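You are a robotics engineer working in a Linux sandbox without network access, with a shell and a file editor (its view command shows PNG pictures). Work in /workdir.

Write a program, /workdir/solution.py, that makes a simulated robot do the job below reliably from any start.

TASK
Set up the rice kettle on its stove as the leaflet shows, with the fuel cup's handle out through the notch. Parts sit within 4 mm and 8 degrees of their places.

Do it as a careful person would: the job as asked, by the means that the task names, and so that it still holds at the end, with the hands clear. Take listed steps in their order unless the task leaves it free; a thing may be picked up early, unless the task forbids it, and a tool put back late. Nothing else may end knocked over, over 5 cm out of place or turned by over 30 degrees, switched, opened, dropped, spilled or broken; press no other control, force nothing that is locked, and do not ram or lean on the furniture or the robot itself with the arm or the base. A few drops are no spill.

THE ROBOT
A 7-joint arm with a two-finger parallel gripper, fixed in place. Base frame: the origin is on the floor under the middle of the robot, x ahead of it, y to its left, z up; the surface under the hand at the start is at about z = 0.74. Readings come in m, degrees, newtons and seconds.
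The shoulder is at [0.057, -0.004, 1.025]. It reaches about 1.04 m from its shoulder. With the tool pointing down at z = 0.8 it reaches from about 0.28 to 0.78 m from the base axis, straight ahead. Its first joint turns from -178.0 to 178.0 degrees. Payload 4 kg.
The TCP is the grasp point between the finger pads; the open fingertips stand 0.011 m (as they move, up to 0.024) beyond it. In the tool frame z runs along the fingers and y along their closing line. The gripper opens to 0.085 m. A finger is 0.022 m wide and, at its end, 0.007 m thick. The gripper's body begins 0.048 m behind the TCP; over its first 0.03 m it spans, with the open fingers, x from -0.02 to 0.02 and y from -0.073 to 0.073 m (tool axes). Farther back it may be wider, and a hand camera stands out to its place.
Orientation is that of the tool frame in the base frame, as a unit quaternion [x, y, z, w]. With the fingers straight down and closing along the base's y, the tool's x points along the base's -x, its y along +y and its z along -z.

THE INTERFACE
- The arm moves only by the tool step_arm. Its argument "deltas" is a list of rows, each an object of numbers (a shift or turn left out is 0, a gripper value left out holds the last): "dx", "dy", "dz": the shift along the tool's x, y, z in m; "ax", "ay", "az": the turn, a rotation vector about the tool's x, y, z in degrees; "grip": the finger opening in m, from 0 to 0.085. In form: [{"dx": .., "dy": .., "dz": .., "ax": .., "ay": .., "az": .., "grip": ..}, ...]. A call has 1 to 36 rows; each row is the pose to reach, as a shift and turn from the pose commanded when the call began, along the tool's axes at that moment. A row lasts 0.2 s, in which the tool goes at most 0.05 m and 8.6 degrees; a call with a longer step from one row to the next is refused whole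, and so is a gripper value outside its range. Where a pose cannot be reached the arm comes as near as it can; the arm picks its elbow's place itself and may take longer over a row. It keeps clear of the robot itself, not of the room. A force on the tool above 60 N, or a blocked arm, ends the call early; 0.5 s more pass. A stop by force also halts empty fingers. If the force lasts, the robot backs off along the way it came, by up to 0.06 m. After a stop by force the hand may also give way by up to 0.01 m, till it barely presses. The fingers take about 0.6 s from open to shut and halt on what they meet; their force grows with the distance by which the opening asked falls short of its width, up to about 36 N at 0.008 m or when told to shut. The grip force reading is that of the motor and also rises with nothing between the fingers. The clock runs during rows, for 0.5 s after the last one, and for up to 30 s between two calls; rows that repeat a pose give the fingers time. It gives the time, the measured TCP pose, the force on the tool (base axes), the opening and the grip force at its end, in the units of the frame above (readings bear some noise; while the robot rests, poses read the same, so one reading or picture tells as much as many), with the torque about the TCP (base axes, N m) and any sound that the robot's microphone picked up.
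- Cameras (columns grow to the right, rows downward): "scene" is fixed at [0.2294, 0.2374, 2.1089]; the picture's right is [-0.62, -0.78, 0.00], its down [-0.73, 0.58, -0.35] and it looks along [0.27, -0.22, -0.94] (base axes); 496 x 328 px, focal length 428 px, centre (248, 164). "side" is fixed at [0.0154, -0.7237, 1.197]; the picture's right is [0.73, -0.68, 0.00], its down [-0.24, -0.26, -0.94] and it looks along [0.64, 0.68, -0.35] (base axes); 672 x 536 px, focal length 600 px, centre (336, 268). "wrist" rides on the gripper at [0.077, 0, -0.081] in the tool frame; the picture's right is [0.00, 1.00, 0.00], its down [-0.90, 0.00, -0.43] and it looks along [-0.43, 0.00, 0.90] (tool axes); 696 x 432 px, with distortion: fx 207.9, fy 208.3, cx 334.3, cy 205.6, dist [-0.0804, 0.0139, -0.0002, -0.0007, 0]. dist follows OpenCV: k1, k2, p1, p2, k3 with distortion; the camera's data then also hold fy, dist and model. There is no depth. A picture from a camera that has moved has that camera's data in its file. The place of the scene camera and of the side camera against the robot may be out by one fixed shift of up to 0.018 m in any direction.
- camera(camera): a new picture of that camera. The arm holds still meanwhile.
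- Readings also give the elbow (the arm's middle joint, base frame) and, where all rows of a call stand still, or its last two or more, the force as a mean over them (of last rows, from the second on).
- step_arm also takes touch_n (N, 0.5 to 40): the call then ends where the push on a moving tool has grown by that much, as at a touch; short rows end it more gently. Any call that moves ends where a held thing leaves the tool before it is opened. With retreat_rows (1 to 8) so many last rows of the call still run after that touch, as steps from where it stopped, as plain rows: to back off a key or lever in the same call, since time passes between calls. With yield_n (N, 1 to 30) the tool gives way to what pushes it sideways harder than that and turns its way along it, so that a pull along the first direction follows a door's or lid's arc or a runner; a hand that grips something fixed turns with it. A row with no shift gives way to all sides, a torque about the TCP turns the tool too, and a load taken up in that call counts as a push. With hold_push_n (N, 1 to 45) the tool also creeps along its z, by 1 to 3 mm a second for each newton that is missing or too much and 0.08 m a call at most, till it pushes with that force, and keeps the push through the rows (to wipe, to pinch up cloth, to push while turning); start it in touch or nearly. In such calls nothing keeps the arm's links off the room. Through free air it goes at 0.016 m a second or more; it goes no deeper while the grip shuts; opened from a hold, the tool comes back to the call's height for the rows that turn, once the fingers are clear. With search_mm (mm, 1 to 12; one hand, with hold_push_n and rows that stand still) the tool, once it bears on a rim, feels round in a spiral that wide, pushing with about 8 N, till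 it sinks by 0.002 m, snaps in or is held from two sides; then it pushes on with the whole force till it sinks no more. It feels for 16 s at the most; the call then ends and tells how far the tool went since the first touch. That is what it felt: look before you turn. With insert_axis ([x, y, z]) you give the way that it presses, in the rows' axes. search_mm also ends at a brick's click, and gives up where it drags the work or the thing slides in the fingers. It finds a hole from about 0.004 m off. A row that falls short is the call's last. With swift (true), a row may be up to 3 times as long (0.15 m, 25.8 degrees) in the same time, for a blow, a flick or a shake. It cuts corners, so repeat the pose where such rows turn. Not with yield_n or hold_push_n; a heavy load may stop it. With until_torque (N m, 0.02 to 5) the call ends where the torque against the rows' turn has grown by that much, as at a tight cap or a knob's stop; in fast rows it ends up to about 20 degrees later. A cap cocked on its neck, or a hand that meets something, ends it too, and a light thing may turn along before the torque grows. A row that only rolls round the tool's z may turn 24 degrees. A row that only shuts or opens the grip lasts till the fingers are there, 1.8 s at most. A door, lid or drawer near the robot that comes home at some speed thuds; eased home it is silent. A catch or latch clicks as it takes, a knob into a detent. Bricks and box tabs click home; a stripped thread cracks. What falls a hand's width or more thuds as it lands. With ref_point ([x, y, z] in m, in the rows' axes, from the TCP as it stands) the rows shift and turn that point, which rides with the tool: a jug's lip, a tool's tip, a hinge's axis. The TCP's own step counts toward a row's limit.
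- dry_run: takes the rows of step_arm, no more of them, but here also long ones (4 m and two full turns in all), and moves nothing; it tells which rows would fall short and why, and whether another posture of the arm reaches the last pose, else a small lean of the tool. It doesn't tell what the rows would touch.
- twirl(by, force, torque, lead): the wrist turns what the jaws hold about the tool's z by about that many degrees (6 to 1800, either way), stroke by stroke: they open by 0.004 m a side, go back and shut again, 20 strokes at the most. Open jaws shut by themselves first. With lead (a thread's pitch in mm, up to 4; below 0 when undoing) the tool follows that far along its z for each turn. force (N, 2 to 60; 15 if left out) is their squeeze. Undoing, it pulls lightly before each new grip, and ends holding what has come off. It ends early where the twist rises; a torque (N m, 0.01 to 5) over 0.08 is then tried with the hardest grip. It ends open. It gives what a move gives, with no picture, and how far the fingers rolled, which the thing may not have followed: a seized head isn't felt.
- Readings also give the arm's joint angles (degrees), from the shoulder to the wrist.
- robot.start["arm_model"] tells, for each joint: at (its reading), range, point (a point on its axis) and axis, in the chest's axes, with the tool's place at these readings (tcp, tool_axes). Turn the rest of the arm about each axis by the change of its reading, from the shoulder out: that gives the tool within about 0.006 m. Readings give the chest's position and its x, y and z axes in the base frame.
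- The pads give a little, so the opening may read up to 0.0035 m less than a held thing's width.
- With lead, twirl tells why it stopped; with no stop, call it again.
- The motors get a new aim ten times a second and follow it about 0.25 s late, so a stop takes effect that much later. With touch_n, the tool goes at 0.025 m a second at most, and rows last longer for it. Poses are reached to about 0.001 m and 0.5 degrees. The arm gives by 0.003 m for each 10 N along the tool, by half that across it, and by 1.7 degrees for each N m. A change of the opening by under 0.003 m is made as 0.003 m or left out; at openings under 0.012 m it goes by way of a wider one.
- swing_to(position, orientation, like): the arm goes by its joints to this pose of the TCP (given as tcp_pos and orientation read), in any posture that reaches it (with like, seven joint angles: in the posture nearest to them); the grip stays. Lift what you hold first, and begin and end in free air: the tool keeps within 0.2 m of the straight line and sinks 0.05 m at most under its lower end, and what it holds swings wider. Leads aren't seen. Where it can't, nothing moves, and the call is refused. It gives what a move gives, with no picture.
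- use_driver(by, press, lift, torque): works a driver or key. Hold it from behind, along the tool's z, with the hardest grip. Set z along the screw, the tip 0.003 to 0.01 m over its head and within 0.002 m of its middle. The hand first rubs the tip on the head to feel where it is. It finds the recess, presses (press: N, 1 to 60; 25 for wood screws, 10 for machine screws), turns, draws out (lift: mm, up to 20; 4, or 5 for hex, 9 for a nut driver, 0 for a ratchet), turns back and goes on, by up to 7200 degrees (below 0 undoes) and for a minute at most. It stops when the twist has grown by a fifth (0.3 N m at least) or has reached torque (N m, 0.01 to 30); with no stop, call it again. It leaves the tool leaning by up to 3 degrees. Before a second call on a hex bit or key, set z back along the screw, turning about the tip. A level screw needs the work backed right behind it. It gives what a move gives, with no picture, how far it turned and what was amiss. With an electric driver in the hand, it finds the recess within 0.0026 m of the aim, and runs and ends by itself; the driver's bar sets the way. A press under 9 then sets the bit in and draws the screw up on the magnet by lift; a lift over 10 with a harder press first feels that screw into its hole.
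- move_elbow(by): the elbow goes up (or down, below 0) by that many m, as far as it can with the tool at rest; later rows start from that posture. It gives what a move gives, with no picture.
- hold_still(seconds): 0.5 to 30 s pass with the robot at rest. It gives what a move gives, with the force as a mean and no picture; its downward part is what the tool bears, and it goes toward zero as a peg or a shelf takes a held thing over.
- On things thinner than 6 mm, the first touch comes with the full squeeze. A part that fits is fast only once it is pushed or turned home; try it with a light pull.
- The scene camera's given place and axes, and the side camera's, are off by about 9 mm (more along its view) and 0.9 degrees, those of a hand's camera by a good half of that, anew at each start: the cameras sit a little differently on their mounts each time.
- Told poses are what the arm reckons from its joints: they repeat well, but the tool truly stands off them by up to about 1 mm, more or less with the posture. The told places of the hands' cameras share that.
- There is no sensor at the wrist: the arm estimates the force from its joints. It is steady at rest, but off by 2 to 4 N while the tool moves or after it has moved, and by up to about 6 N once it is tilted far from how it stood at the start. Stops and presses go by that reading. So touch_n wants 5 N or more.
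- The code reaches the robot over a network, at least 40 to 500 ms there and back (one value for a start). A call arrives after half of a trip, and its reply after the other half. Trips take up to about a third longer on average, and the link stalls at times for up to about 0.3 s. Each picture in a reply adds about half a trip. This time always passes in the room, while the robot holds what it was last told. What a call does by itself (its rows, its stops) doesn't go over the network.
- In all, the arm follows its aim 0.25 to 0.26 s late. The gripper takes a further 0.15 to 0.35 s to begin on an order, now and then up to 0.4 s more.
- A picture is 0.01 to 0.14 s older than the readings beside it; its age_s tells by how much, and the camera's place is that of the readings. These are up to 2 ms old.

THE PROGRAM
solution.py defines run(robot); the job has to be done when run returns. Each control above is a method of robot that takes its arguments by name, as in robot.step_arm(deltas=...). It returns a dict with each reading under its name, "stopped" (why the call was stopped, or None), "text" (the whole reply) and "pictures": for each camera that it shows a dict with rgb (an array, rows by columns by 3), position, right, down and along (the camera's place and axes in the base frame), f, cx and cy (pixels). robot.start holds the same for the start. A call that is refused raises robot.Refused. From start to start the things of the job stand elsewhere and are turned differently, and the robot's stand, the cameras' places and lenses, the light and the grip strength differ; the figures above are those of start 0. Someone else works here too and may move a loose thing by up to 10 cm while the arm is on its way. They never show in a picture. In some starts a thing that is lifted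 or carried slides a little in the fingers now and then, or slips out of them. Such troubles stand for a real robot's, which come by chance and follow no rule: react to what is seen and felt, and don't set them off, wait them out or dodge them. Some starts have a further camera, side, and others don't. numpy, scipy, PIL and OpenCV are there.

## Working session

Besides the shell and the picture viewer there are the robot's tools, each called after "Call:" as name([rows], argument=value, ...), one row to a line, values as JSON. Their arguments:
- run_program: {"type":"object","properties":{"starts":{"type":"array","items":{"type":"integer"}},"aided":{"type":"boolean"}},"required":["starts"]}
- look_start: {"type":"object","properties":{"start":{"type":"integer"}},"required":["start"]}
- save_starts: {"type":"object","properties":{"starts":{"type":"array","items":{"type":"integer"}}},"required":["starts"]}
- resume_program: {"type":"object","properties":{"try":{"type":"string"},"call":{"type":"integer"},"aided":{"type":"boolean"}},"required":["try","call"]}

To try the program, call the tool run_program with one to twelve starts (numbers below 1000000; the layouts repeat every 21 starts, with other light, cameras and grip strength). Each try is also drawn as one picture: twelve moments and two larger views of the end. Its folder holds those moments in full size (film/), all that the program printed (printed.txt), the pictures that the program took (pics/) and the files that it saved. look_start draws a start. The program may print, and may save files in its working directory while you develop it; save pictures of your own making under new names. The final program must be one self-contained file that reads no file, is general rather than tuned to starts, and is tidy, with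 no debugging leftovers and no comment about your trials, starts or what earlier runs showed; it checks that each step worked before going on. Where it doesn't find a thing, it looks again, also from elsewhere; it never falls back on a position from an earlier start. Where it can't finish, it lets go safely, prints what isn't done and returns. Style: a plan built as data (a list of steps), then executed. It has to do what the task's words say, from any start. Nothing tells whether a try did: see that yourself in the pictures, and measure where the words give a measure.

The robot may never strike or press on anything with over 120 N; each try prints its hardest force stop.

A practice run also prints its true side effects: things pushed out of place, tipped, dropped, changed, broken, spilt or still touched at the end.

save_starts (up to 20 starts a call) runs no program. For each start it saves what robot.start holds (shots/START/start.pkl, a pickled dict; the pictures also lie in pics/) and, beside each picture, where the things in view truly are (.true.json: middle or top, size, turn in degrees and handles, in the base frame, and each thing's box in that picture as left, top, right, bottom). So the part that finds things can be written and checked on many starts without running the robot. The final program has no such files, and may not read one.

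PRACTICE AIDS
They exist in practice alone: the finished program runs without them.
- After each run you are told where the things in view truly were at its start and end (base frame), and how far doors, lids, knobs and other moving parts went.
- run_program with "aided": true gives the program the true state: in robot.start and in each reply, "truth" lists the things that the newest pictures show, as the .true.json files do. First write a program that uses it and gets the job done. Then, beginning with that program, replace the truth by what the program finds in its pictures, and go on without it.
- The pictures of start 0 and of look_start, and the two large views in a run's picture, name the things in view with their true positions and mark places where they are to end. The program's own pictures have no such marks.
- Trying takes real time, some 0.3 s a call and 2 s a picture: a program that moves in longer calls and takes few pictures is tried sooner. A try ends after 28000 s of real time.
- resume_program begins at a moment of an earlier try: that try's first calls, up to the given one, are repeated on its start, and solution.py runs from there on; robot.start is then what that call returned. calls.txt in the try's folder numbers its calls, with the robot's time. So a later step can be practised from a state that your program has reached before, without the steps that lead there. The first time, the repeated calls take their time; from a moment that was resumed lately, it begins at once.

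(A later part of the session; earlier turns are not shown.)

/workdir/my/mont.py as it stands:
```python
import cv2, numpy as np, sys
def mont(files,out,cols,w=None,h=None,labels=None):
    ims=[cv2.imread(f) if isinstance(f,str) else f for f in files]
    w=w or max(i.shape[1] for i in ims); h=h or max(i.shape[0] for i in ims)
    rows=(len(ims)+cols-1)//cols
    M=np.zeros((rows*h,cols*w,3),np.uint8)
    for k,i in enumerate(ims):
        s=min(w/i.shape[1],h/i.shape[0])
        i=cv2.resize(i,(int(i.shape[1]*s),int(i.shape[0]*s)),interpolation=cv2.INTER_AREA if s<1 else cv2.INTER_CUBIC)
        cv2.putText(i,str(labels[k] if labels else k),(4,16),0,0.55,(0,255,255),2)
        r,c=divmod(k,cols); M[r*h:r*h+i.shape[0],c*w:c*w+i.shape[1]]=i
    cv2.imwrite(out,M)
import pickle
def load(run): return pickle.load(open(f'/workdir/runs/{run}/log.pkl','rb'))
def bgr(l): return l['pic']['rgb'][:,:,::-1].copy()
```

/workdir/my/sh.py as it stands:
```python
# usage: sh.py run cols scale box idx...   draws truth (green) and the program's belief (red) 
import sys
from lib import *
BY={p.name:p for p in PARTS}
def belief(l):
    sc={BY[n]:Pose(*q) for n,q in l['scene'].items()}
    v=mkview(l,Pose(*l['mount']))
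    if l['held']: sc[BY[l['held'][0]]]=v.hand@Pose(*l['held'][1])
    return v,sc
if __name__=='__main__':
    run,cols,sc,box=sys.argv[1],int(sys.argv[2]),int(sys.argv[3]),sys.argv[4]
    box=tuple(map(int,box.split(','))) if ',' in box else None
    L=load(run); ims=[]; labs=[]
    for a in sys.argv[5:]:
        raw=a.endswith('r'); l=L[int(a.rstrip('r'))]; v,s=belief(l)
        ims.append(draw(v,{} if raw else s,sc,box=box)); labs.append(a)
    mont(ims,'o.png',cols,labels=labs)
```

```bash
cd /workdir/dev; cat p4_arm.py
```

```text
# ------------------------------------------------------------------------------------------ the arm

BASE_AXIS = np.array([0.06, 0.0, 0.0])
SHOULDER = np.array([0.06, 0.0, 1.025])
WRIST = np.array([0.0, 0.0, -0.31])  # the wrist's centre in the tool frame
NEAREST, FARTHEST = 0.265, 0.722     # of the wrist from the shoulder
FINGERS_DOWN = np.diag([-1.0, 1.0, -1.0])


class Setback(Exception):
    """A step did not go as planned."""


def hand_pose(p, yaw, lean=(0.0, 0.0, 0.0)):
    """Fingers down and the camera looking along `yaw`, then leaned by a level rotation vector."""
    return Pose(p, rot(lean) @ rot(yaw * UP) @ FINGERS_DOWN)


def yaw_and_lean(hand):
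    axis = np.cross(-UP, hand.R[:, 2])
    lean = axis / max(norm(axis), 1e-9) * np.degrees(np.arctan2(norm(axis), -hand.R[2, 2]))
    return Pose(R=rot(-lean) @ hand.R @ FINGERS_DOWN).yaw, lean


def azimuth(p):
    return bearing(p - BASE_AXIS)


def roll(hand):
    """About the angle at which the last joint stands for this pose; its range ends near 180 either way."""
    return wrap(yaw_and_lean(hand)[0] - azimuth(hand(WRIST)) - 180)


def in_reach(hand):
    return NEAREST <= norm(hand(WRIST) - SHOULDER) <= FARTHEST


def into_reach(hand):
    """The pose, shifted level toward or away from the base until the arm reaches it."""
    wrist = hand(WRIST) - SHOULDER
    level = norm(wrist[:2])
    wanted = np.clip(level, NEAREST, np.sqrt(FARTHEST ** 2 - wrist[2] ** 2))
    return hand + heading(bearing(wrist)) * (wanted - level)


def at_height(pose, z):
    return pose + (z - pose.p[2]) * UP


def between(start, goal, count):
    """Evenly spaced poses on the short way from start to goal, the goal last."""
    turn = rotvec(goal.R @ start.R.T)
    return [Pose(start.p + share * (goal.p - start.p), rot(share * turn) @ start.R)
            for share in np.arange(1, count + 1) / count]


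def separation(first, second):
    """The distance and the angle between two poses."""
    return norm(first.p - second.p), norm(rotvec(first.R.T @ second.R))


class Arm:
    def __init__(self, robot):
        self.robot, self.state, self.mount = robot, robot.start, Pose()
        self.aim = self.pose  # an estimate of the commanded pose, from which rows are counted

    @property
    def pose(self):
        return Pose(self.state["tcp_pos"], Rotation.from_quat(self.state["orientation"]).as_matrix())

    @property
    def opening(self):
        return self.state["width"]

    @property
    def flipped(self):
        """Whether the shoulder or the wrist is turned about, so that a joint is near the end of its range."""
        joints = self.state["joint angles"]
        return abs(joints[0] - azimuth(self.pose(WRIST))) > 90 or abs(wrap(joints[6] - roll(self.pose))) > 100

    def call(self, control, **arguments):
        try:
            return getattr(self.robot, control)(**arguments)
        except self.robot.Refused as refusal:
            raise Setback(f"the robot refused a call ({refusal})") from refusal

    def look(self):
        return View(self.call("camera", camera="wrist")["pictures"]["wrist"], self.pose, self.opening, self.mount)

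    def path(self, start, goal, pace=0.04, turn=8.0):
        """Eased poses from start to goal that turn the way the last joint's range allows."""
        (yaw0, lean0), (yaw1, lean1) = yaw_and_lean(start), yaw_and_lean(goal)
        now = self.state["joint angles"][6]
        swing = roll(goal) - now - wrap(roll(start) - now) + azimuth(goal(WRIST)) - azimuth(start(WRIST))
        swing += wrap(yaw1 - yaw0 - swing)
        count = 3 + int(max(norm(goal.p - start.p) / pace, (abs(swing) + norm(lean1 - lean0)) / turn))
        shares = np.cumsum([min(1.0, 0.4 * (row + 1), 0.4 * (count - row)) for row in range(count)])
        return [hand_pose(start.p + share * (goal.p - start.p), yaw0 + share * swing, lean0 + share * (lean1 - lean0))
                for share in shares / shares[-1]]

    def follow(self, poses, opening=None, **options):
        """Runs through the poses; False where the arm was stopped on the way."""
        steps = [self.aim]
        for pose in poses:
            shift, turn = separation(steps[-1], pose)
            steps += between(steps[-1], pose, 1 + int(max(shift / 0.046, turn / 8.2)))
        for first in range(1, len(steps), 35):
            batch, rows, start = steps[first:first + 35], [], self.aim
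            for step in (start.inverse @ pose for pose in batch):
                row = dict(zip(("dx", "dy", "dz", "ax", "ay", "az"), map(float, np.r_[step.p, rotvec(step.R)])))
                rows.append(row if opening is None else {**row, "grip": float(opening)})
            self.state = self.call("step_arm", deltas=rows + rows[-1:], **options)
            self.aim = self.pose if self.state["stopped"] else batch[-1]
            if self.state["stopped"]:
                return False
        fine = separation(self.aim, self.pose)[0] < 0.002 and separation(steps[0], self.pose)[0] < 0.03
        self.aim = between(self.aim, self.pose, 2)[0] if fine else self.pose
        return True

    def move(self, poses, opening=None):
        if not self.follow(poses, opening):
            raise Setback(f"the arm was stopped: {self.state['stopped']}")
        shift, turn = separation(self.pose, poses[-1])
        if shift > 0.005 or turn > 2.5:
            raise Setback("the arm did not reach its pose")

    def feel_toward(self, goal, pace, force):
        """Goes straight for the goal until the tool meets something; True if it did."""
        return not self.follow(between(self.aim, goal, 1 + int(norm(goal.p - self.aim.p) / pace)), touch_n=force)

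    def grip(self, opening):
        self.state = self.call("step_arm", deltas=[{"grip": float(np.clip(opening, 0.0, 0.085))}])

    def raise_elbow(self):
        if abs(self.state["joint angles"][2]) > 20:
            self.state = self.call("move_elbow", by=0.4)
            self.aim = self.pose

    def swing(self, hand):
        """Goes by the joints to the pose, in the posture with the elbow up and the shoulder and wrist straight."""
        self.state = self.call("swing_to", position=hand.p.tolist(), orientation=Rotation.from_matrix(hand.R).as_quat().tolist(),
                               like=[float(azimuth(hand(WRIST))), 20.0, 0.0, 80.0, 0.0, 80.0, float(roll(hand))])
        self.aim = self.pose


# ------------------------------------------------------------------------------------------ grips

@dataclass
class Grip:
    """A way to take a part, in the part's frame."""
    hand: Pose
    width: float
    opening: float
    back: np.ndarray  # from there to where the fingers are clear of the part
    canted: bool = False


@dataclass
class Pinch:
    """A place to grip a part, in the part's frame."""
    point: np.ndarray  # between the fingertips
    yaw: float
    width: float
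    room: float = 0.022   # by how much the jaws open beyond the width
    floor: float = 0.003  # no corner of a finger goes lower

    def grip(self, part, lean=0.0, cant=0.0, room=None):
        """The grip with the hand leaned about the closing line and canted about the line across it."""
        opening = self.width + (room or self.room)
        R = hand_pose(self.point, self.yaw).R @ rot((0, lean, 0)) @ rot((cant, 0, 0))
        corner = 0.011 * abs(R[2, 0]) + (opening / 2 + 0.007) * abs(R[2, 1])
        tips = np.r_[self.point[:2], max(self.point[2], self.floor + corner)] + R[:, 2] * [1, 1, 0] * 0.006
        back = (part.height - self.point[2] + 0.012) * UP
        return Grip(Pose(tips - R[:, 2] * fingertip(self.width), R), self.width, opening, back, bool(cant))


def round_pinches(radius, z, width, angles=range(0, 360, 15), sides=(90, -90), **more):
    return [Pinch(radius * heading(angle) + z * UP, angle + side, width, **more) for angle in angles for side in sides]


# Grips with which a part can be set in its place.
PINCHES = {
    STOVE: round_pinches(0.0535, 0.05, 0.009, range(45, 316, 15)),
    CUP: [Pinch(np.array([0.0775, 0, 0.009]), 0, 0.014)],
    FUEL: round_pinches(0, 0.0225, 0.036, sides=[0]),
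    RING: round_pinches(0.0528, 0.005, 0.017),
    KETTLE: round_pinches(0.044, 0.044, 0.005, floor=0.036),
    STEAMER: round_pinches(0, 0.012, 0.016, sides=[0], floor=0.006),
    LID: round_pinches(0, 0.022, 0.048, (90, 270), [0], floor=0.021),
}

# Further grips that only serve to shift a part on the table.
SHIFTING_PINCHES = {
    CUP: [Pinch(np.array([0.0775, 0, 0.009]), 180, 0.014)]
    + round_pinches(0, 0.006, 0.048, [a + b for a in (0, 180) for b in range(-45, 46, 15)], [0], room=0.018),
    FUEL: round_pinches(0, 0.008, 0.036, sides=[0]),
    LID: round_pinches(0.018, 0.022, 0.012, (0, 180), room=0.012, floor=0.0205),
}


@lru_cache(maxsize=None)
def shifting_grips(part):
    """(handicap, grip) pairs that lift an upright part; the lid can also be straddled with a canted hand."""
    leans = [0, 10, -10, 17, -17, 24, -24, 30, -30, 36, -36]
    cants = [0, 8, -8, 16, -16, 22, -22] if part is LID else [0]
    return [(abs(lean) / 10 + abs(cant) / 3, pinch.grip(part, lean, cant))
            for lean, cant, pinch in product(leans, cants, SHIFTING_PINCHES.get(part, []) + PINCHES[part])
            if not (cant and pinch.width > 0.02)]


LEANS = range(-40, 51)  # about the closing line, at which the hand still clears the table


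def resting_attitude(grasp):
    """How a fuel block with this pose in the hand is best set down: on its foot, else its side, else its top."""
    leans = np.array(sorted(LEANS, key=abs))
    attitudes = FINGERS_DOWN @ rot(leans[:, None] * [0, 1, 0]) @ grasp.R
    tilts = np.degrees(np.arccos(np.clip(attitudes[:, 2, 2], -1, 1)))
    return attitudes[np.argmin(tilts / 90 + np.abs(wrap(tilts, 90)) / 12 + np.abs(leans) / 200)]


def righting_grips(pose):
    """(handicap, grip) pairs for the fuel block at any pose; the nearer upright one can set it down, the better."""
    axis, options = pose.R[:, 2], []
    across = [heading(yaw) - (heading(yaw) @ axis) * axis for yaw in range(0, 360, 15)]
    lines = [(line / norm(line), 0.036) for line in across if norm(line) > 0.95] + [(axis, 0.03), (-axis, 0.03)]
    for (closing, width), lean in product(lines, LEANS[::10]):
        if abs(closing[2]) > 0.27:
            continue
        back = (UP - closing[2] * closing) / np.sqrt(1 - closing[2] ** 2)
        R = np.c_[np.cross(back, closing), closing, -back] @ rot((0, lean, 0))
        rest = Pose(R=resting_attitude(Pose(R=R.T @ pose.R)))
        for high, aside, room in product((0.0, 0.006, 0.0125), (0.0, 0.008, -0.008), (0.022, 0.008)):
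            tips = pose(FUEL_MIDDLE + high * np.sign(axis[2]) * UP * (width > 0.03)) + R @ (aside, 0, 0.005)
            hand = pose.inverse @ Pose(tips - R[:, 2] * fingertip(width), R)
            if rest(hand(hand_points(width)))[:, 2].min() > rest(FUEL.skin)[:, 2].min() + 0.0025:
                handicap = rest.tilt / 15 + abs(lean) / 30 + 60 * (high + abs(aside)) + 30 * (0.022 - room)
                options.append((handicap, Grip(hand, width, width + room, 0.04 * back @ pose.R)))
    return options


@lru_cache(maxsize=None)
def hand_skin(millimetres):
    return np.vstack([box.skin(0.012) for box in finger_boxes(millimetres / 1000) + WRIST_BOXES])


def hand_points(opening):
    return hand_skin(round(opening * 1000))


def headroom(points, scene, margin):
    """How far the points have to be raised to pass over all the parts of the scene."""
    rise = [TABLE_Z + margin - points[:, 2].min()]
    for part, pose in scene.items():
        skin = pose(part.skin)
        low, high = skin.min(0), skin.max(0)
        over = norm(points[:, :2] - (low + high)[:2] / 2) < norm(skin[:, :2] - (low + high)[:2] / 2).max() + margin
        if over.any():
            rise.append(high[2] + margin - points[over, 2].min())
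    return max(rise)
```

```bash
cd /workdir/dev; sed -n 1,330p p5_job.py
```

```text
# ------------------------------------------------------------------------------------------ the job

@dataclass
class Step:
    """Set `part` on `base`."""
    part: Part
    base: Part
    level: float  # of its foot above the slab's foot
    hover: float  # how far above that it is lined up
    play: float   # how far it may be set off the base's axis, toward the slab's


PLAN = [
    Step(STOVE, SLAB, level=0.012, hover=0.02, play=0.0),
    Step(CUP, STOVE, level=0.02, hover=0.085, play=0.0005),
    Step(FUEL, CUP, level=0.028, hover=0.028, play=0.001),
    Step(RING, STOVE, level=0.084, hover=0.021, play=0.0),
    Step(KETTLE, RING, level=0.072, hover=0.043, play=0.002),
    Step(STEAMER, KETTLE, level=0.106, hover=0.051, play=0.0006),
    Step(LID, KETTLE, level=0.138, hover=0.019, play=0.0006),
]

# The leaning leaflet and the goods behind it, in the frame of the leaflet's lower edge.
BACKDROP = [Box((-0.3, -0.4 * z), (-0.22, 0.22), (0, z + 0.04)) for z in np.arange(0, 0.25, 0.04)]
BACKDROP += [Box((-0.3, -0.07), (-0.8, 0.8), (0, 0.22))]

SURVEY = [(0.5, -0.36), (0.5, -0.1), (0.52, 0.16), (0.48, 0.44)]
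SURVEY_Z = 1.06
LOOK_HEIGHT = 0.07
CARRY_HEIGHT = 0.025
MOST_ACTIONS = 70
MOST_REPEATS = 5  # of one and the same setback


@dataclass
class Held:
    part: Part
    pose: Pose  # in the tool frame
    width: float


class Job:
    def __init__(self, robot):
        self.arm = Arm(robot)
        self.scene = {}      # the pose of each part that has been found and is not in the hand
        self.stack = []      # the parts that have been seen in their places
        self.doubt = False   # whether something may have changed on the slab since it was last inspected
        self.fallen = None   # a part that has slipped, and may lie any way
        self.leaflet = None
        self.held = None

    # -------------------------------------------------------------------------------------- looking

    def detect(self, views, part):
        """The best sighting of an upright part on the table, or None."""
        others, best = without(self.scene, part), (0.0, None)
        for view in views:
            for place in likely_places(view, part, TABLE_Z):
                if self.is_open_table(place, part.radius, others):
                    seen = find_near(view, part, Pose(place), others, 0.005)
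                    seen.quality *= colour_match(view, part, seen.pose, others)
                    rank = seen.quality * min(seen.shown, 0.5) / (0.3 + norm(place - view.camera.p))
                    if seen.sure and rank > best[0]:
                        best = rank, seen
        return best[1]

    def is_open_table(self, place, radius, scene):
        apart = all(norm((pose.p - place)[:2]) > 0.75 * (part.radius + radius) for part, pose in scene.items())
        return apart and self.backdrop_gap(place[None]) > 0.5 * radius

    def backdrop_gap(self, points):
        if self.leaflet is None:
            return 1.0
        local = self.leaflet.inverse(points)
        return min(box.distance(local).min() for box in BACKDROP)

    def survey(self, shift=0.0):
        """Pictures of the whole table from above."""
        hand = self.arm.pose
        stops = SURVEY if hand.p[1] < 0 else SURVEY[::-1]
        yaw = 90 if (roll(hand) < 0) != bool(shift) else 270
        views = []
        for x, y in stops:
            self.travel(into_reach(hand_pose((x + shift, y + shift, SURVEY_Z), yaw)), 0.085)
            views.append(self.arm.look())
        return views

    def take_stock(self):
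        """Finds the leaflet and the slab, calibrates the camera on the slab, and finds the other parts."""
        for shift in (0.0, 0.06, -0.06):
            views = self.survey(shift)
            clearness, self.leaflet = max((find_leaflet(view) for view in views), key=lambda found: found[0])
            slab = self.detect(views, SLAB) if clearness > 0.15 else None
            if slab and self.calibrate_on(slab.pose):
                for part in PARTS[1:]:
                    self.note(part, self.detect(views, part))
                self.stack = [SLAB]
                return
        raise Setback("the leaflet or the slab was not found")

    def calibrate_on(self, slab):
        views, out = [], azimuth(slab.p)
        stances = [(-120, 0.0, 0.17, 0), (-40, 0.1, 0.2, 12), (40, -0.1, 0.2, 20), (120, 0.0, 0.17, 0)]
        for turn, aside, height, lean in stances[::1 if roll(self.arm.pose) < 0 else -1]:
            place = slab.p + aside * heading(out + 90) - 0.003 * lean * heading(out) + height * UP
            self.travel(into_reach(hand_pose(place, out + 180 + turn, lean * heading(out - 90))))
            views.append(self.arm.look())
        self.scene[SLAB] = calibrate(views, self.arm.mount, slab)
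        return all(judge([view], SLAB, self.scene[SLAB], {}).sure for view in views)

    def note(self, part, sighting):
        if sighting:
            self.scene[part] = sighting.pose
        else:
            self.scene.pop(part, None)

    def search(self, part):
        """Looks the table over, from other places each time, until the part is found."""
        for shift in (0.0, 0.06, -0.06):
            views = self.survey(shift)
            self.scene = {other: pose for other, pose in without(self.scene, part).items() if self.piled(other)}
            for other in PARTS:
                if other not in self.scene:
                    self.note(other, self.detect(views, other))
            if part in self.scene:
                return
        raise Setback(f"the {part.name} was not found")

    def piled(self, part):
        """Whether the part lies on the slab, in its place or not."""
        return part in self.scene and norm((self.scene[part].p - self.scene[SLAB].p)[:2]) < 0.03

    def look_down_on(self, place, top):
        """A picture with the camera straight over the place."""
        out = azimuth(place)
        hand = into_reach(hand_pose(np.r_[(place - 0.06 * heading(out))[:2], top + 0.09], out + 180))
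        self.travel(into_reach(hand + max(0.0, headroom(hand(self.body(0.085)), self.scene, 0.015)) * UP), 0.085)
        return self.arm.look()

    def look_across(self, place, top, offsets):
        """Pictures from points on a line across the place, the first on the side where the hand is."""
        aside = heading(azimuth(place) + 90)
        aside *= np.copysign(1, aside @ (self.arm.pose.p - place))
        return [self.look_down_on(place + offset * aside, top) for offset in offsets]

    def locate(self, part):
        """Measures a loose part from above, following it if it has been moved."""
        for _ in range(5):
            if part not in self.scene:
                self.search(part)
            before = self.scene[part]
            view = self.look_down_on(before.p, before.p[2] + part.height)
            seen = find_near(view, part, before, self.scene)
            self.note(part, seen if seen.sure and seen.quality > 0.45 else self.detect([view], part))
            if part in self.scene and norm((self.scene[part].p - before.p)[:2]) < 0.015:
                return
        raise Setback(f"the {part.name} could not be measured")

    def trace(self, part):
        """Finds a part that has fallen, on the table or on other parts."""
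        for _ in range(4):
            before, others = self.scene[part], without(self.scene, part)
            near = [pose.p[2] + other.height for other, pose in others.items() if norm((pose.p - before.p)[:2]) < 0.08]
            top = max(near + [TABLE_Z + part.height]) + 0.01
            views = self.look_across(before.p, top, (0.08, 0.0, -0.15))
            pose = self.sight_tumbled(views, before.p, top) if part is FUEL else self.sight_fallen(views, part)
            if pose is None:
                try:
                    self.search(part)
                finally:
                    self.scene.setdefault(part, before)
                continue
            self.scene[part] = pose
            if norm((pose.p - before.p)[:2]) < 0.04:
                return
        raise Setback(f"the fallen {part.name} could not be measured")

    def sight_fallen(self, views, part):
        """A fallen part counts as leaning or as lying on others only where that fits clearly better."""
        others, flat = without(self.scene, part), self.detect(views, part)
        options = [(judge(views, part, flat.pose, others), 0.07)] if flat else []
        options += [(seen, 0.0) for seen in find_fallen(views, part, self.scene[part].p, others)]
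        rated = [(seen.quality * colour_match(views[1], part, seen.pose, others) + bonus, seen.pose)
                 for seen, bonus in options if seen.sure]
        quality, pose = max(rated, key=lambda option: option[0], default=(0.0, None))
        return pose if quality > 0.42 else None

    def sight_tumbled(self, views, around, top):
        others, heights = without(self.scene, FUEL), np.arange(TABLE_Z + 0.015, top + 0.01, 0.005)
        middle = bluest(views, around * [1, 1, 0] + grid(0.14, 0.005, heights), others)
        if middle is not None and self.backdrop_gap(middle[None]) > 0.005:
            return find_tumbled(views, middle, others)

    def refresh(self, view, part):
        """Measures a loose part afresh; False if it is not where it was."""
        guess = best_overlay([view], part, [self.scene[part]], grid(0.003, 0.001), self.scene)
        seen = fit([view], part, guess, self.scene, UNMOVED, Pose(guess.p))
        if seen.sure:
            self.scene[part] = seen.pose
        return seen.sure

    def refresh_stack(self, views, further):
        """Measures the stack afresh as one body, with `further` hiding some of it; False if it is not where it was."""
        group, scene = {part: self.scene[part] for part in self.stack}, {**self.scene, **further}
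        if sum(view.sees(pose(part.points), scene, part).sum() for view in views for part, pose in group.items()) < 30:
            return True
        shifts = grid(0.004, 0.001)
        scores = sum(overlay(view, part, pose, shifts, scene) for view in views for part, pose in group.items())
        group = {part: pose + shifts[scores.argmax()] for part, pose in group.items()}
        group = fit_group(views, group, scene, UNMOVED, group[SLAB])
        matches = [(pose, view.match(part, pose, {**scene, **group}, 1.5)) for view in views for part, pose in group.items()]
        if sum(match.support(pose) for pose, match in matches) < 0.3 * sum(len(match.points) for _, match in matches):
            return False
        self.move_pile(group[SLAB] @ self.scene[SLAB].inverse)
        return True

    def move_pile(self, motion):
        self.scene.update({part: motion @ pose for part, pose in self.scene.items() if self.piled(part)})

    def trace_stack(self):
        """Finds the stack again by its highest part, after it has been pushed aside."""
        part = max(self.stack, key=lambda part: self.scene[part].p[2] + part.height)
        before = self.scene[part]
        for aside in (0.0, 0.08, -0.08):
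            view = self.look_down_on(before.p + (0, aside, 0), before.p[2] + part.height + 0.06)
            for place in likely_places(view, part, before.p[2]):
                seen = find_near(view, part, Pose(place, before.R), {}, 0.005)
                if seen.sure and norm(place - before.p) < 0.13:
                    turn = wrap(seen.pose.yaw - before.yaw, part.period) if part.period else 0.0
                    return self.move_pile(Pose.upright(seen.pose.p, turn) @ Pose(-before.p))
        raise Setback("the stack was not found")

    def measure_held(self, view):
        """Measures the part in the hand, unless the fingers hide nearly all of it."""
        held = self.held
        seen = find_in_hand(view, held.part, view.hand @ held.pose)
        if seen.quality < 0.25:
            raise Setback(f"the {held.part.name} is not seen in the hand")
        if seen.sure and (seen.shown > 0.3 or not held.part.period):
            held.pose = view.hand.inverse @ seen.pose
        return seen

    def inspect(self):
        """Measures the parts on the slab from two places; up to the first that is out of place they are the stack."""
        place = self.scene[SLAB].p
        top = max(pose.p[2] + part.height for part, pose in self.scene.items() if self.piled(part))
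        views = self.look_across(place, top, (0.08, 0.0))
        if not self.refresh_stack(views, {}):
            return self.trace_stack()
        pile = [step for step in PLAN if self.piled(step.part)]
        for step in pile:
            part, known = step.part, judge(views, step.part, self.scene[step.part], self.scene)
            seated = Pose.upright(np.r_[known.pose.p[:2], self.scene[SLAB].p[2] + step.level], known.pose.yaw)
            seen = find_seated(views, part, seated, self.scene)
            new = step is pile[-1] and part not in self.stack
            if seen.sure and (new or seen.shown > 0.3) and seen.quality > known.quality + (-0.05 if new else 0.05):
                self.scene[part] = seen.pose
            elif new and not known.sure:
                self.fallen = part
                raise Setback(f"the {part.name} is not where it was left")
        self.stack, self.doubt = [SLAB] + [step.part for step in takewhile(self.sits, PLAN)], False

    def sits(self, step):
        part = step.part
        if not self.piled(part):
            return False
        pose, goal = self.scene[part], self.goal(step)
        middle = pose(part.height / 2 * UP)
        off = max(norm((middle - self.scene[base].p)[:2]) for base in (step.base, SLAB))
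        turn = wrap(pose.yaw - goal.yaw, part.period) if part.period else 0.0
        return off < 0.003 and abs(pose.p[2] - goal.p[2]) < 0.0025 and pose.tilt < 3 and abs(turn) < 5

    # -------------------------------------------------------------------------------------- moving

    def body(self, opening=None):
        """Points on the hand and on what it holds, in the tool frame."""
        points = hand_points(max(self.arm.opening, opening or 0.0))
        return np.vstack([points, self.held.pose(self.held.part.skin)]) if self.held else points

    def safe_height(self, hand, body):
        """The least height of the hand at which it passes over everything; a held part is kept low."""
        points = hand(body)
        if self.held:
            return hand.p[2] + headroom(points, self.scene, CARRY_HEIGHT)
        return hand.p[2] + max(headroom(points, self.scene, 0.015), TABLE_Z + 0.11 - points[:, 2].min())

    def mend_posture(self):
        arm = self.arm
        if arm.flipped:
            out = azimuth(arm.aim.p)
            hand = hand_pose(BASE_AXIS + 0.42 * heading(out) + (SURVEY_Z + 0.04) * UP, out + 180)
            arm.follow([into_reach(at_height(arm.aim, hand.p[2]))])
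            arm.follow(arm.path(arm.aim, hand))
            arm.raise_elbow()
            arm.swing(hand)

    def travel(self, goal, opening=None):
        """Goes up, across and down to the goal, over the parts and clear of the leaflet."""
        arm, body, start = self.arm, self.body(opening), self.arm.aim
        pacing = dict(pace=0.03, turn=7.0) if self.held else {}
        poses = [start] + arm.path(start, goal, **pacing)
        needs = np.array([self.safe_height(pose, body) for pose in poses])
        needs[[0, -1]] = np.maximum(needs[[0, -1]], [start.p[2], goal.p[2]])
        rows = np.arange(len(poses))
        heights = (needs - 0.02 * np.maximum(np.abs(rows[:, None] - rows) - 1, 0)).max(1)
        poses = [into_reach(at_height(pose, z)) for pose, z in zip(poses, heights)]
        for row in rows[1:-1]:
            for _ in range(min(row, len(poses) - 1 - row, 8)):
                if self.backdrop_gap(poses[row](body)) > 0.01:
                    break
                poses[row] += (-0.01, 0, 0)
        if heights[0] > start.p[2] + 0.002:
            poses[:1] = arm.path(start, poses[0], **pacing)
        self.follow(poses, opening)
        if not self.held:
            arm.raise_elbow()
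        if norm(poses[-1].p - goal.p) > 0.001:
            self.go(goal, **pacing)

    def go(self, goal, opening=None, **pacing):
        self.follow(self.arm.path(self.arm.aim, goal, **pacing), opening)

    def follow(self, poses, opening):
        try:
            self.arm.move(poses, opening)
        finally:
            self.check_hold()

    def check_hold(self):
        held = self.held
```

```bash
cd /workdir/dev; sed -n 331,600p p5_job.py; cat dbg.py; cat ed.py
```

```text
        if held and self.arm.opening < held.width - 0.003:
            self.scene[held.part], self.fallen, self.held = self.arm.pose @ held.pose, held.part, None
            self.doubt |= norm((self.scene[held.part].p - self.scene[SLAB].p)[:2]) < 0.16
            raise Setback(f"the {held.part.name} slipped out of the fingers")

    # -------------------------------------------------------------------------------------- planning

    def goal(self, step):
        slab, base = self.scene[SLAB].p, self.scene[step.base].p
        off = (base - slab) * [1, 1, 0]
        place = slab + off * max(0.0, 1 - step.play / (norm(off) + 1e-9)) + step.level * UP
        return Pose.upright(place, self.leaflet.yaw if step.part is STOVE else self.scene[STOVE].yaw)

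    @staticmethod
    def alike(part, goal):
        """The poses that look the same as the goal."""
        return [goal @ Pose.upright((0, 0, 0), turn) for turn in np.arange(0, 360, part.period or 15)]

    def cost(self, hand, opening, scene, rise, margin=0.003):
        """How awkward a pose of the hand is; infinite where it cannot be taken."""
        outward, sideways = np.abs(hand.R[:, 2] @ rot(azimuth(hand(WRIST)) * UP))[:2]
        if not (in_reach(hand) and in_reach(hand + rise * UP) and abs(roll(hand)) < 158 - 50 * sideways and outward < 0.62):
            return np.inf
        points = hand(hand_points(opening))
        gap = min(clearance(points, scene), self.backdrop_gap(points))
        if gap < margin or points[:, 2].min() < TABLE_Z + 0.001:
            return np.inf
        stretch = norm(hand(WRIST) - SHOULDER)
        return (max(0.0, 0.025 - gap) * 200 + max(0.0, abs(roll(hand)) - 130) / 10
                + max(0.0, stretch - 0.66) * 20 + max(0.0, 0.32 + 0.2 * sideways - stretch) * 20)

    def plan_direct(self, step, pose):
        """The handiest grip that takes the part at `pose` and also sets it in its place, or None."""
        part, best = step.part, (np.inf, None)
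        loose = without(self.scene, part, *self.stack)
        goals = self.alike(part, self.goal(step))
        for pinch in PINCHES[part]:
            grip = pinch.grip(part)
            hand = grip.hand
            taking = self.cost(pose @ hand, grip.opening, without(self.scene, part), LOOK_HEIGHT)
            if taking >= best[0]:
                continue
            for goal in sorted(goals, key=lambda g: abs(roll(g @ hand) - roll(pose @ hand))):
                cost = taking + abs(roll(goal @ hand) - roll(pose @ hand)) / 120
                if cost < best[0]:
                    cost += self.cost(goal @ hand, pinch.width + 0.01, loose, max(step.hover + 0.01, 0.04))
                    best = min(best, (cost, (grip, goal)), key=lambda option: option[0])
        return best[1]

    def handiest(self, part, pose, options):
        """Of (handicap, grip) pairs, the grip that takes the part at `pose` most easily, or None."""
        others, best = without(self.scene, part), (np.inf, None)
        for handicap, grip in sorted(options, key=lambda option: option[0]):
            cost, hand = handicap, pose @ grip.hand
            for opening in (grip.opening, grip.width):
                if cost < best[0]:
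                    cost = max(cost, handicap + self.cost(hand, opening, others, LOOK_HEIGHT, margin=-0.001))
            if cost < best[0] and part.distance(grip.hand(hand_points(grip.opening))).min() > 0.0005:
                best = cost, grip
        return best[1]

    def plan_shift(self, part):
        """The handiest grip, upright or leaning, that lifts the part where it is."""
        if part is self.fallen:
            options = righting_grips(self.scene[part])
        elif self.piled(part):
            options = [(abs(lean) / 5, pinch.grip(part, lean, room=0.012)) for lean, pinch in product((0, 10, -10), PINCHES[part])]
        else:
            options = shifting_grips(part)
        grip = self.handiest(part, self.scene[part], options)
        if grip is None:
            raise Setback(f"no grip reaches the {part.name}")
        return grip

    def free_spots(self, part, pose):
        """Clear poses on the table within easy reach for a part that is held at `pose`, the handiest first."""
        attitude = resting_attitude(self.held.pose) if part is self.fallen else rot(pose.yaw * UP)
        turns = range(-180, 180, 30) if part is self.fallen else (0, 45, -45, 90, -90) if part.period else (0,)
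        nearest = 0.45 if part is self.fallen else 0.36
        level, spots = on_table(part, Pose(R=attitude)).p[2], []
        for shift, turn in product(grid(0.36, 0.03), turns):
            spot = Pose(np.r_[(pose.p + shift)[:2], level], rot(turn * UP) @ attitude)
            if not (nearest < norm((spot.p - BASE_AXIS)[:2]) < 0.64 and spot.p[0] > 0.4 and abs(spot.p[1]) < 0.48):
                continue
            gap = clearance(spot(part.skin[::3]), self.scene)
            if gap > 0.025:
                way = np.vstack([Pose(p, spot.R)(part.skin[::3]) for p in np.linspace(pose.p, spot.p, 8)[2:]])
                swing = separation(pose, spot)[1]
                spots.append((norm(shift) + 3 * headroom(way, self.scene, 0.008) + 3 * max(0.0, 0.06 - gap) + swing / 2000, spot))
        return [spot for _, spot in sorted(spots, key=lambda option: option[0])]

    # -------------------------------------------------------------------------------------- handling

    def reach_for(self, part, grip):
        """Brings the open fingers round the part."""
        arm = self.arm
        self.travel(self.scene[part] @ grip.hand + LOOK_HEIGHT * UP, grip.opening)
        if not self.refresh(arm.look(), part):
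            raise Setback(f"the {part.name} has been moved")
        hand = self.scene[part] @ grip.hand
        self.go(self.scene[part] @ (grip.hand + grip.back), pace=0.02)
        if arm.feel_toward(hand, 0.005, 8.0) and arm.pose.p[2] > hand.p[2] + 0.003:
            raise Setback(f"the fingers met something on the way to the {part.name}")

    def pick(self, part, grip):
        """Takes the part and lifts it a little."""
        arm = self.arm
        self.reach_for(part, grip)
        arm.grip(0.0)
        if abs(arm.opening - grip.width) > 0.004:
            arm.grip(grip.opening)
            raise Setback(f"the fingers did not close on the {part.name}")
        self.held = Held(part, arm.pose.inverse @ self.scene.pop(part), min(arm.opening, grip.width))
        self.go(arm.aim + CARRY_HEIGHT * UP, pace=0.008)
        self.measure_held(arm.look())

    def drag(self, step, grip):
        """Slides a part that is too far off for a square grip nearer, with the open fingers astride it."""
        part = step.part
        pose, others = self.scene[part], without(self.scene, part)
        ways = [length * heading(azimuth(pose.p) + 180 + turn)
                for length, turn in product(np.arange(0.03, 0.2, 0.02), (0, 20, -20))]
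        ways = [way for way in ways
                if all(clearance((pose + share * way)(part.skin), others) > 0.008 for share in (0.3, 0.6, 1.0))]
        if not ways:
            raise Setback(f"there is no room to slide the {part.name}")
        way = next((way for way in ways if self.plan_direct(step, pose + 0.8 * way)), ways[-1])
        self.reach_for(part, grip)
        self.go(self.arm.aim + way, pace=0.008)
        self.scene[part] += way
        self.go(self.arm.aim + -0.04 * self.arm.aim.R[:, 2], pace=0.012)

    def release(self):
        """Opens the jaws a little and draws them straight up."""
        arm, held = self.arm, self.held
        self.scene[held.part], self.held = arm.pose @ held.pose, None
        arm.grip(max(held.width + 0.008, 0.018))
        self.go(into_reach(arm.aim + 0.04 * UP), pace=0.012)
        self.go(into_reach(arm.aim + 0.04 * UP), max(held.width + 0.02, 0.05), pace=0.02)

    def set_down(self, fits=lambda spot: True):
        """Sets the held part on the nearest free spot of the table that fits."""
        arm, held = self.arm, self.held
        for spot in self.free_spots(held.part, arm.pose @ held.pose):
            hand = spot @ held.pose.inverse
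            if self.cost(hand, held.width + 0.02, self.scene, 0.08) < 3 and fits(spot):
                self.travel(hand + CARRY_HEIGHT * UP)
                arm.feel_toward(hand + -0.003 * UP, 0.002, 6.0)
                self.check_hold()
                self.release()
                self.scene[held.part] = spot
                return
        raise Setback(f"there is no room for the {held.part.name}")

    def seat(self, step, turn):
        """Lines the held part up over its place and lowers it until it sits at the right depth."""
        arm, held, part = self.arm, self.held, step.part

        def placing():
            goal = self.goal(step)
            return Pose.upright(goal.p, goal.yaw + turn) @ held.pose.inverse

        aside = 0.13 * heading(bearing((arm.pose @ held.pose).p - self.scene[SLAB].p))
        for leeway in (0.0035, 0.0035, 0.0035, 0.01):
            beside = placing() + aside + step.hover * UP
            self.travel(into_reach(at_height(beside, max(beside.p[2], self.safe_height(beside, self.body())))))
            before = self.measure_held(arm.look())
            self.doubt = True
            self.travel(placing() + step.hover * UP)
            view = arm.look()
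            seen = fit([view], part, view.hand @ held.pose, {}, IN_HAND / 4)
            if seen.quality < 0.6 * before.quality:
                continue
            held.pose = view.hand.inverse @ seen.pose
            if not self.refresh_stack([view], {part: seen.pose}):
                raise Setback("the stack is not where it was")
            hand = placing()
            self.go(hand + (step.hover - 0.005) * UP, pace=0.004, turn=3.0)
            if not arm.feel_toward(hand + 0.009 * UP, 0.004, 7.0):
                arm.feel_toward(hand + -0.002 * UP, 0.0015, 7.0)
            self.check_hold()
            if arm.pose.p[2] < hand.p[2] + leeway:
                return
            self.go(hand + step.hover * UP, pace=0.01)
        raise Setback(f"the {part.name} did not sink into its place")

    def recover(self, part):
        """Finds a fallen part.  The fuel block is taken off the stack and turned until it is seen to stand on its foot."""
        def helps(spot):
            grip = spot.tilt > 45 and self.handiest(part, spot, righting_grips(spot))
            return spot.tilt < 45 or grip and Pose(R=resting_attitude(grip.hand.inverse)).tilt < spot.tilt - 45

        self.trace(part)
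        if part is FUEL and (self.scene[part].tilt > 1 or self.scene[part].p[2] > TABLE_Z + 0.001):
            self.pick(part, self.plan_shift(part))
            self.set_down(helps)
        else:
            self.fallen = None

    def advance(self, step):
        """Takes the next action that brings the step's part toward its place."""
        part = step.part
        strays = [later.part for later in PLAN if self.piled(later.part) and later.part not in self.stack]
        if strays:
            self.doubt = True
            self.pick(strays[-1], self.plan_shift(strays[-1]))
            return self.set_down()
        self.locate(part)
        plan = self.plan_direct(step, self.scene[part])
        if plan is None:
            grip = self.plan_shift(part)
            if grip.canted:
                return self.drag(step, grip)
            self.pick(part, grip)
            return self.set_down(lambda spot: self.plan_direct(step, spot))
        self.pick(part, plan[0])
        self.seat(step, plan[1].yaw - self.goal(step).yaw)
        self.release()

    def remaining(self, plan):
        return [step for step in plan if step.part not in self.stack]

    def carry_out(self, plan):
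        """Works through the plan; after a setback it goes on from what it then sees."""
        setbacks = Counter()
        for _ in range(MOST_ACTIONS):
            if not (self.remaining(plan) or self.doubt) or MOST_REPEATS in setbacks.values():
                return
            try:
                if self.held:
                    self.set_down()
                self.mend_posture()
                if not self.stack:
                    self.take_stock()
                elif self.fallen:
                    self.recover(self.fallen)
                elif self.doubt:
                    self.inspect()
                else:
                    self.advance(self.remaining(plan)[0])
            except Setback as setback:
                print(f"Setback: {setback}.")
                setbacks[str(setback)] += 1

    def withdraw(self):
        """Puts down what is still in the hand and takes the hand up, clear of everything."""
        arm = self.arm
        with suppress(Setback):
            if self.held:
                self.set_down()
        with suppress(Setback):
            if self.held:
                arm.feel_toward(at_height(arm.aim, TABLE_Z), 0.004, 6.0)
                self.release()
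        with suppress(Setback):
            self.go(into_reach(at_height(arm.aim, max(arm.aim.p[2], SURVEY_Z))))


def run(robot):
    job = Job(robot)
    job.carry_out(PLAN)
    job.withdraw()
    undone = [step.part.name for step in job.remaining(PLAN)]
    if undone or job.doubt:
        print("Not finished. Not in place:", ", ".join(undone) or "none known, but the last check failed")
    else:
        print("The rice kettle is set up.")


# ======== development wrapper ========
import pickle, traceback, time as _time
_NAMES={'slab':SLAB,'stove':STOVE,'cup':CUP,'block':FUEL,'ring':RING,'kettle':KETTLE,'insert':STEAMER,'lid':LID}
_S=dict(log=[],job=None,ctx=[],n=0,t=0.0,truth={},calls=[])
def _tp(truth):
    out={}
    for t in truth or []:
        p=_NAMES.get(t['name'].split()[-1])
        if p is None: continue
        c=np.array(t['centre']); c[2]=t['foot_top_z'][0]; yaw=t['yaw']-90
        if p is CUP: c=c-0.035*heading(yaw)
        out[p]=Pose.upright(c,yaw)
    return out
def _f(p): return f"[{p.p[0]:.4f} {p.p[1]:.4f} {p.p[2]:.4f} y{p.yaw:.1f} t{p.tilt:.1f}]"
_out=[]
def _say(*a): _out.append(f"{_S['n']:3d} {_S['t']:5.0f}s "+' '.join(str(x) for x in a))
class _Rec:
    def __init__(s,r): s._r=r; s.start=r.start; s.Refused=r.Refused; s.last=r.start
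    def __getattr__(s,name):
        fn=getattr(s._r,name)
        def call(**kw):
            r=fn(**kw); _S['n']+=1
            if name=='camera':
                j=_S['job']; pk=lambda p:(p.p,p.R)
                _S['truth']=_tp(r.get('truth'))
                _S['log'].append(dict(tag='/'.join(_S['ctx']),n=_S['n'],last={k:v for k,v in s.last.items() if k not in('pictures','truth','arm_model')},pic=r['pictures'][kw['camera']],truth=r.get('truth'),
                    mount=pk(j.arm.mount),scene={p.name:pk(q) for p,q in j.scene.items()},stack=[p.name for p in j.stack],held=j.held and (_hp(j).name,pk(_hh(j))),leaflet=j.leaflet and pk(j.leaflet)))
                _say('  pic',len(_S['log'])-1,'/'.join(_S['ctx']))
            elif name!='dry_run':
                s.last=r; _S['t']=r['time']
                _S['calls'].append((_S['n'],name,{k:v for k,v in kw.items() if k!='deltas'},{k:v for k,v in r.items() if k not in('pictures','truth')}))
                extra=[l for l in r['text'].split('\n') if l.split(':')[0] not in ('time','tcp_pos','orientation','wrist_force','ft_torque','width','gripper_force','joint angles','elbow','chest position','chest axes',"joints allow a turn about the tool's z of")]
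                if extra and name!='move_elbow' and not extra[0].startswith('mean'): _say('  #',' | '.join(extra)[:150],r['tcp_pos'],r['width'],r['wrist_force'])
            return r
        return call
def _hp(j): return j.held[0] if isinstance(j.held,tuple) else j.held.part
def _hh(j): return j.held[1] if isinstance(j.held,tuple) else j.held.pose
def _wrap(name,after=None):
    if not hasattr(Job,name): return
    fn=getattr(Job,name)
    def w(self,*a,**k):
        _S['job']=self; x=a[0] if a else None
        pn=getattr(getattr(x,'part',x),'name','')
        before=(dict(self.scene),self.held and _hh(self))
        _S['ctx'].append(name+(':'+pn if pn and not any(pn in c for c in _S['ctx']) else ''))
        try:
            r=fn(self,*a,**k)
            if after: after(self,a,r,before)
            return r
        except Setback as e:
            if not hasattr(e,'said'): e.said=1; _say('SETBACK',name,e)
            raise
        finally: _S['ctx'].pop()
    setattr(Job,name,w)
def _err(part,pose):
    t=_S['truth'].get(part)
    return '' if t is None else f" err {((pose.p-t.p)*1e3).round(1)}"+(f" {wrap(pose.yaw-t.yaw,part.period):.1f}" if part.period else '')
def _stock(j,a,r,b):
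    _say('mount',(j.arm.mount.p*1e3).round(2),rotvec(j.arm.mount.R).round(2),'leaflet',_f(j.leaflet))
    for p,q in j.scene.items(): _say('   ',p.name,_f(q))
_wrap('take_stock',_stock); _wrap('search',_stock)
_wrap('locate',lambda j,a,r,b:_say('locate',a[0].name,_f(j.scene[a[0]])+_err(a[0],j.scene[a[0]]),_S.get('q')))
_wrap('refresh',lambda j,a,r,b:_say('refresh',r,a[1].name,_f(j.scene[a[1]])+_err(a[1],j.scene[a[1]]) if a[1] in j.scene else 'LOST',_S.get('q')))
_wrap('refresh_stack',lambda j,a,r,b:_say('stack',r,((j.scene[SLAB].p-b[0][SLAB].p)*1e3).round(2),_err(j.stack[-1],j.scene[j.stack[-1]])))
def _mh(j,a,r,b):
    d=_hh(j)@b[1].inverse
    _say('held',((_hh(j).p-b[1].p)*1e3).round(1),rotvec(d.R).round(1),f'q{r.quality:.2f}','w',j.arm.opening,_err(_hp(j),r.pose))
_wrap('measure_held',_mh)
_wrap('pick',lambda j,a,r,b:_say('pick',a[0].name,'J',[round(x) for x in j.arm.state['joint angles']],'lean',round(180-j.arm.pose.tilt)))
_wrap('seat',lambda j,a,r,b:_say('seated',a[0].part.name,(((j.arm.pose@_hh(j)).p-j.goal(a[0]).p)*1e3).round(1),j.arm.state['wrist_force']))
def _in(j,a,r,b):
    for s in PLAN:
        if j.piled(s.part) and (s.part not in j.stack or s.part is j.stack[-1]) and s.base in j.scene:
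            pose=j.scene[s.part]; g=j.goal(s)
            _say('sits',s.part.name,s.part in j.stack,((pose.p-g.p)*1e3).round(1),'tilt',round(pose.tilt,1),'turn',round(wrap(pose.yaw-g.yaw,s.part.period or 1e-9),1),_S.get(s.part.name),_err(s.part,pose))
    for p in b[0]:
        if p not in j.scene: _say('LOST',p.name,_S.get(p.name))
_wrap('inspect',_in)
_fa=find_seated
def find_seated(*a):
    r=_fa(*a); _S[a[1].name]=f"q{r.quality:.2f} s{r.shown:.2f}"; return r
_wrap('trace',lambda j,a,r,b:_say('trace',a[0].name,_f(j.scene[a[0]]),'mid',j.scene[a[0]](a[0].height/2*UP).round(4),[(t['centre'],t.get('tilt')) for t in _S['log'][-1]['truth'] or [] if _NAMES.get(t['name'].split()[-1]) is a[0]],_S.get('q')))
for _n in ('recover','survey','calibrate_on','advance','drag','set_down','trace_stack'): _wrap(_n)
_judge=judge
def judge(*a,**k):
    r=_judge(*a,**k); _S['q']=f"q{r.quality:.2f} s{r.shown:.2f}"; return r
_run=run
def run(robot):
    t0=_time.process_time()
    try: _run(_Rec(robot))
    except Exception: _say(traceback.format_exc()); print(traceback.format_exc()[-600:])
    _say('cpu',round(_time.process_time()-t0))
    open('trace.txt','w').write('\n'.join(_out)+'\n')
    pickle.dump(_S['log'],open('log.pkl','wb')); pickle.dump(_S['calls'],open('calls.pkl','wb'))
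def sub(f,a,b,new):
    s=open(f).read(); i=s.index(a); j=s.index(b,i) if b else len(s)
    open(f,'w').write(s[:i]+new+s[j:])
def rep(f,a,b):
    s=open(f).read(); assert s.count(a)==1,(s.count(a),a); open(f,'w').write(s.replace(a,b))
```

```bash
cd /workdir/my; cat lib.py; cat e6.py; cat chk.py; ls /workdir/runs | tail -20
```

```text
import glob,pickle,json
exec(''.join(open(f).read() for f in sorted(glob.glob('/workdir/dev/p[1-9]_*.py'))))
from mont import *
NAMES={'slab':SLAB,'stove':STOVE,'cup':CUP,'block':FUEL,'ring':RING,'kettle':KETTLE,'insert':STEAMER,'lid':LID}
def tposes(truth):
    out={}
    for t in truth or []:
        p=NAMES.get(t['name'].split()[-1])
        if p is None: continue
        c=np.array(t['centre']); c[2]=t['foot_top_z'][0]; yaw=t['yaw']-90
        if p is CUP: c=c-0.035*heading(yaw)
        out[p]=Pose.upright(c,yaw)
    return out
def mkview(l,mount):
    s=l['last']; return View(l['pic'],Pose(s['tcp_pos'],Rotation.from_quat(s['orientation']).as_matrix()),s['width'],mount)
def draw(v,scene,sc=2,only=None,box=None):
    im=cv2.resize(v.rgb[:,:,::-1].clip(0,255).astype(np.uint8),None,fx=sc,fy=sc,interpolation=cv2.INTER_CUBIC)
    cs,_=cv2.findContours(cv2.resize(v.free,None,fx=sc,fy=sc).astype(np.uint8),cv2.RETR_LIST,cv2.CHAIN_APPROX_SIMPLE); cv2.drawContours(im,cs,-1,(255,0,255),1)
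    for p,pose in scene.items():
        if only and p not in only: continue
        P=pose(p.points); ok=v.sees(P,scene,own=p)
        for u in v.project(P[ok]): cv2.circle(im,tuple(int(round(16*((x+.5)*sc-.5))) for x in u),12,(0,255,0),-1,cv2.LINE_AA,4)
    if box: im=im[box[1]*sc:box[3]*sc,box[0]*sc:box[2]*sc]
    return im.copy()
def shot(s):
    d=pickle.load(open(f'/workdir/shots/{s}/start.pkl','rb')); T=[]
    for f in glob.glob(f'/workdir/shots/{s}/pics/*.true.json'): T+=json.load(open(f))['things']
    return dict(pic=d['pictures']['wrist'],last=d,truth=T,tag=str(s))
BY={p.name:p for p in PARTS}
def job_of(l):
    class R: start=l['last']
    j=Job(R); j.arm.mount=Pose(*l['mount']); j.leaflet=Pose(*l['leaflet']); j.stack=[BY[n] for n in l['stack']]
    j.scene={BY[n]:Pose(*q) for n,q in l['scene'].items()}
    if l['held']: j.held=Held(BY[l['held'][0]],Pose(*l['held'][1]),j.arm.opening)
    return j
import sys,time,os
from lib import *
from sh import belief
rows=[]
for d in sorted(sum((glob.glob(f'/workdir/runs/{p}*') for p in sys.argv[1:]),[])):
    run=os.path.basename(d); L=load(run)
    for i,l in enumerate(L):
        if not l['stack'] or 'survey' in l['tag']: continue
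        j=job_of(l); v,scene=belief(l); T=tposes(l['truth'])
        for part,pose in j.scene.items():
            if j.piled(part) or (l['tag'].startswith('recover:'+part.name)): continue
            seen=judge([v],part,best_overlay([v],part,[pose],grid(0.004,0.001),scene),scene)
            err=norm((T[part].p-pose.p)[:2]) if part in T else -1
            if seen.shown>0.2:
                dist=norm(pose.p-v.camera.p); rows.append((seen.quality,seen.shown,dist,err))
                if (seen.quality<0.3 and seen.shown>0.3 and dist<0.45) or err>0.012:
                    f=j.detect([v],part)
                    print(run,i,l['tag'][:28],part.name,f'q{seen.quality:.2f} s{seen.shown:.2f} d{dist:.2f} err{err*1e3:.0f}',f and (f'found q{f.quality:.2f} moved {norm(f.pose.p-pose.p)*1e3:.0f}',part in T and round(norm((f.pose.p-T[part].p)[:2])*1e3)))
R=np.array(rows); ok=R[(R[:,3]>=0)&(R[:,3]<0.012)]
for a,b in ((0,.25),(.25,.35),(.35,.45),(.45,1)):
    m=ok[(ok[:,2]>a)&(ok[:,2]<=b)]; print(a,b,len(m),np.percentile(m[:,0],[0,1,5,50]).round(2))
# summary of dev runs: setbacks, mends, last truth
import sys,glob,re
from lib import *
for r in sys.argv[1:]:
  for d in sorted(glob.glob(f'/workdir/runs/{r}*')):
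    T=open(d+'/trace.txt').read().split('\n'); L=load(d.split('/')[-1])
    sb=[re.sub(r'\s+',' ',l)[:90] for l in T if 'SETBACK' in l or 'Traceback' in l or (' sits ' in l and 'False' in l)]
    last={}
    for l in L:
        for t in l['truth'] or []: last[t['name'].split()[-1]]=t
    tl={k:t['tilt'] for k,t in last.items() if k in NAMES and t.get('tilt')}
    print(d.split('/')[-1],T[-2].split()[1:],'tilts',tl,open(d+'/printed.txt').read().strip().split('\n')[-1][:40]); [print('     ',s) for s in sb]
031_start22
032_start22
033_start22
034_start22
035_start22
036_start22
037_start22
038_start22
039_start34
039_start35
039_start36
039_start37
039_start38
039_start39
039_start40
039_start42
039_start43
039_start44
039_start45
039_start53
```

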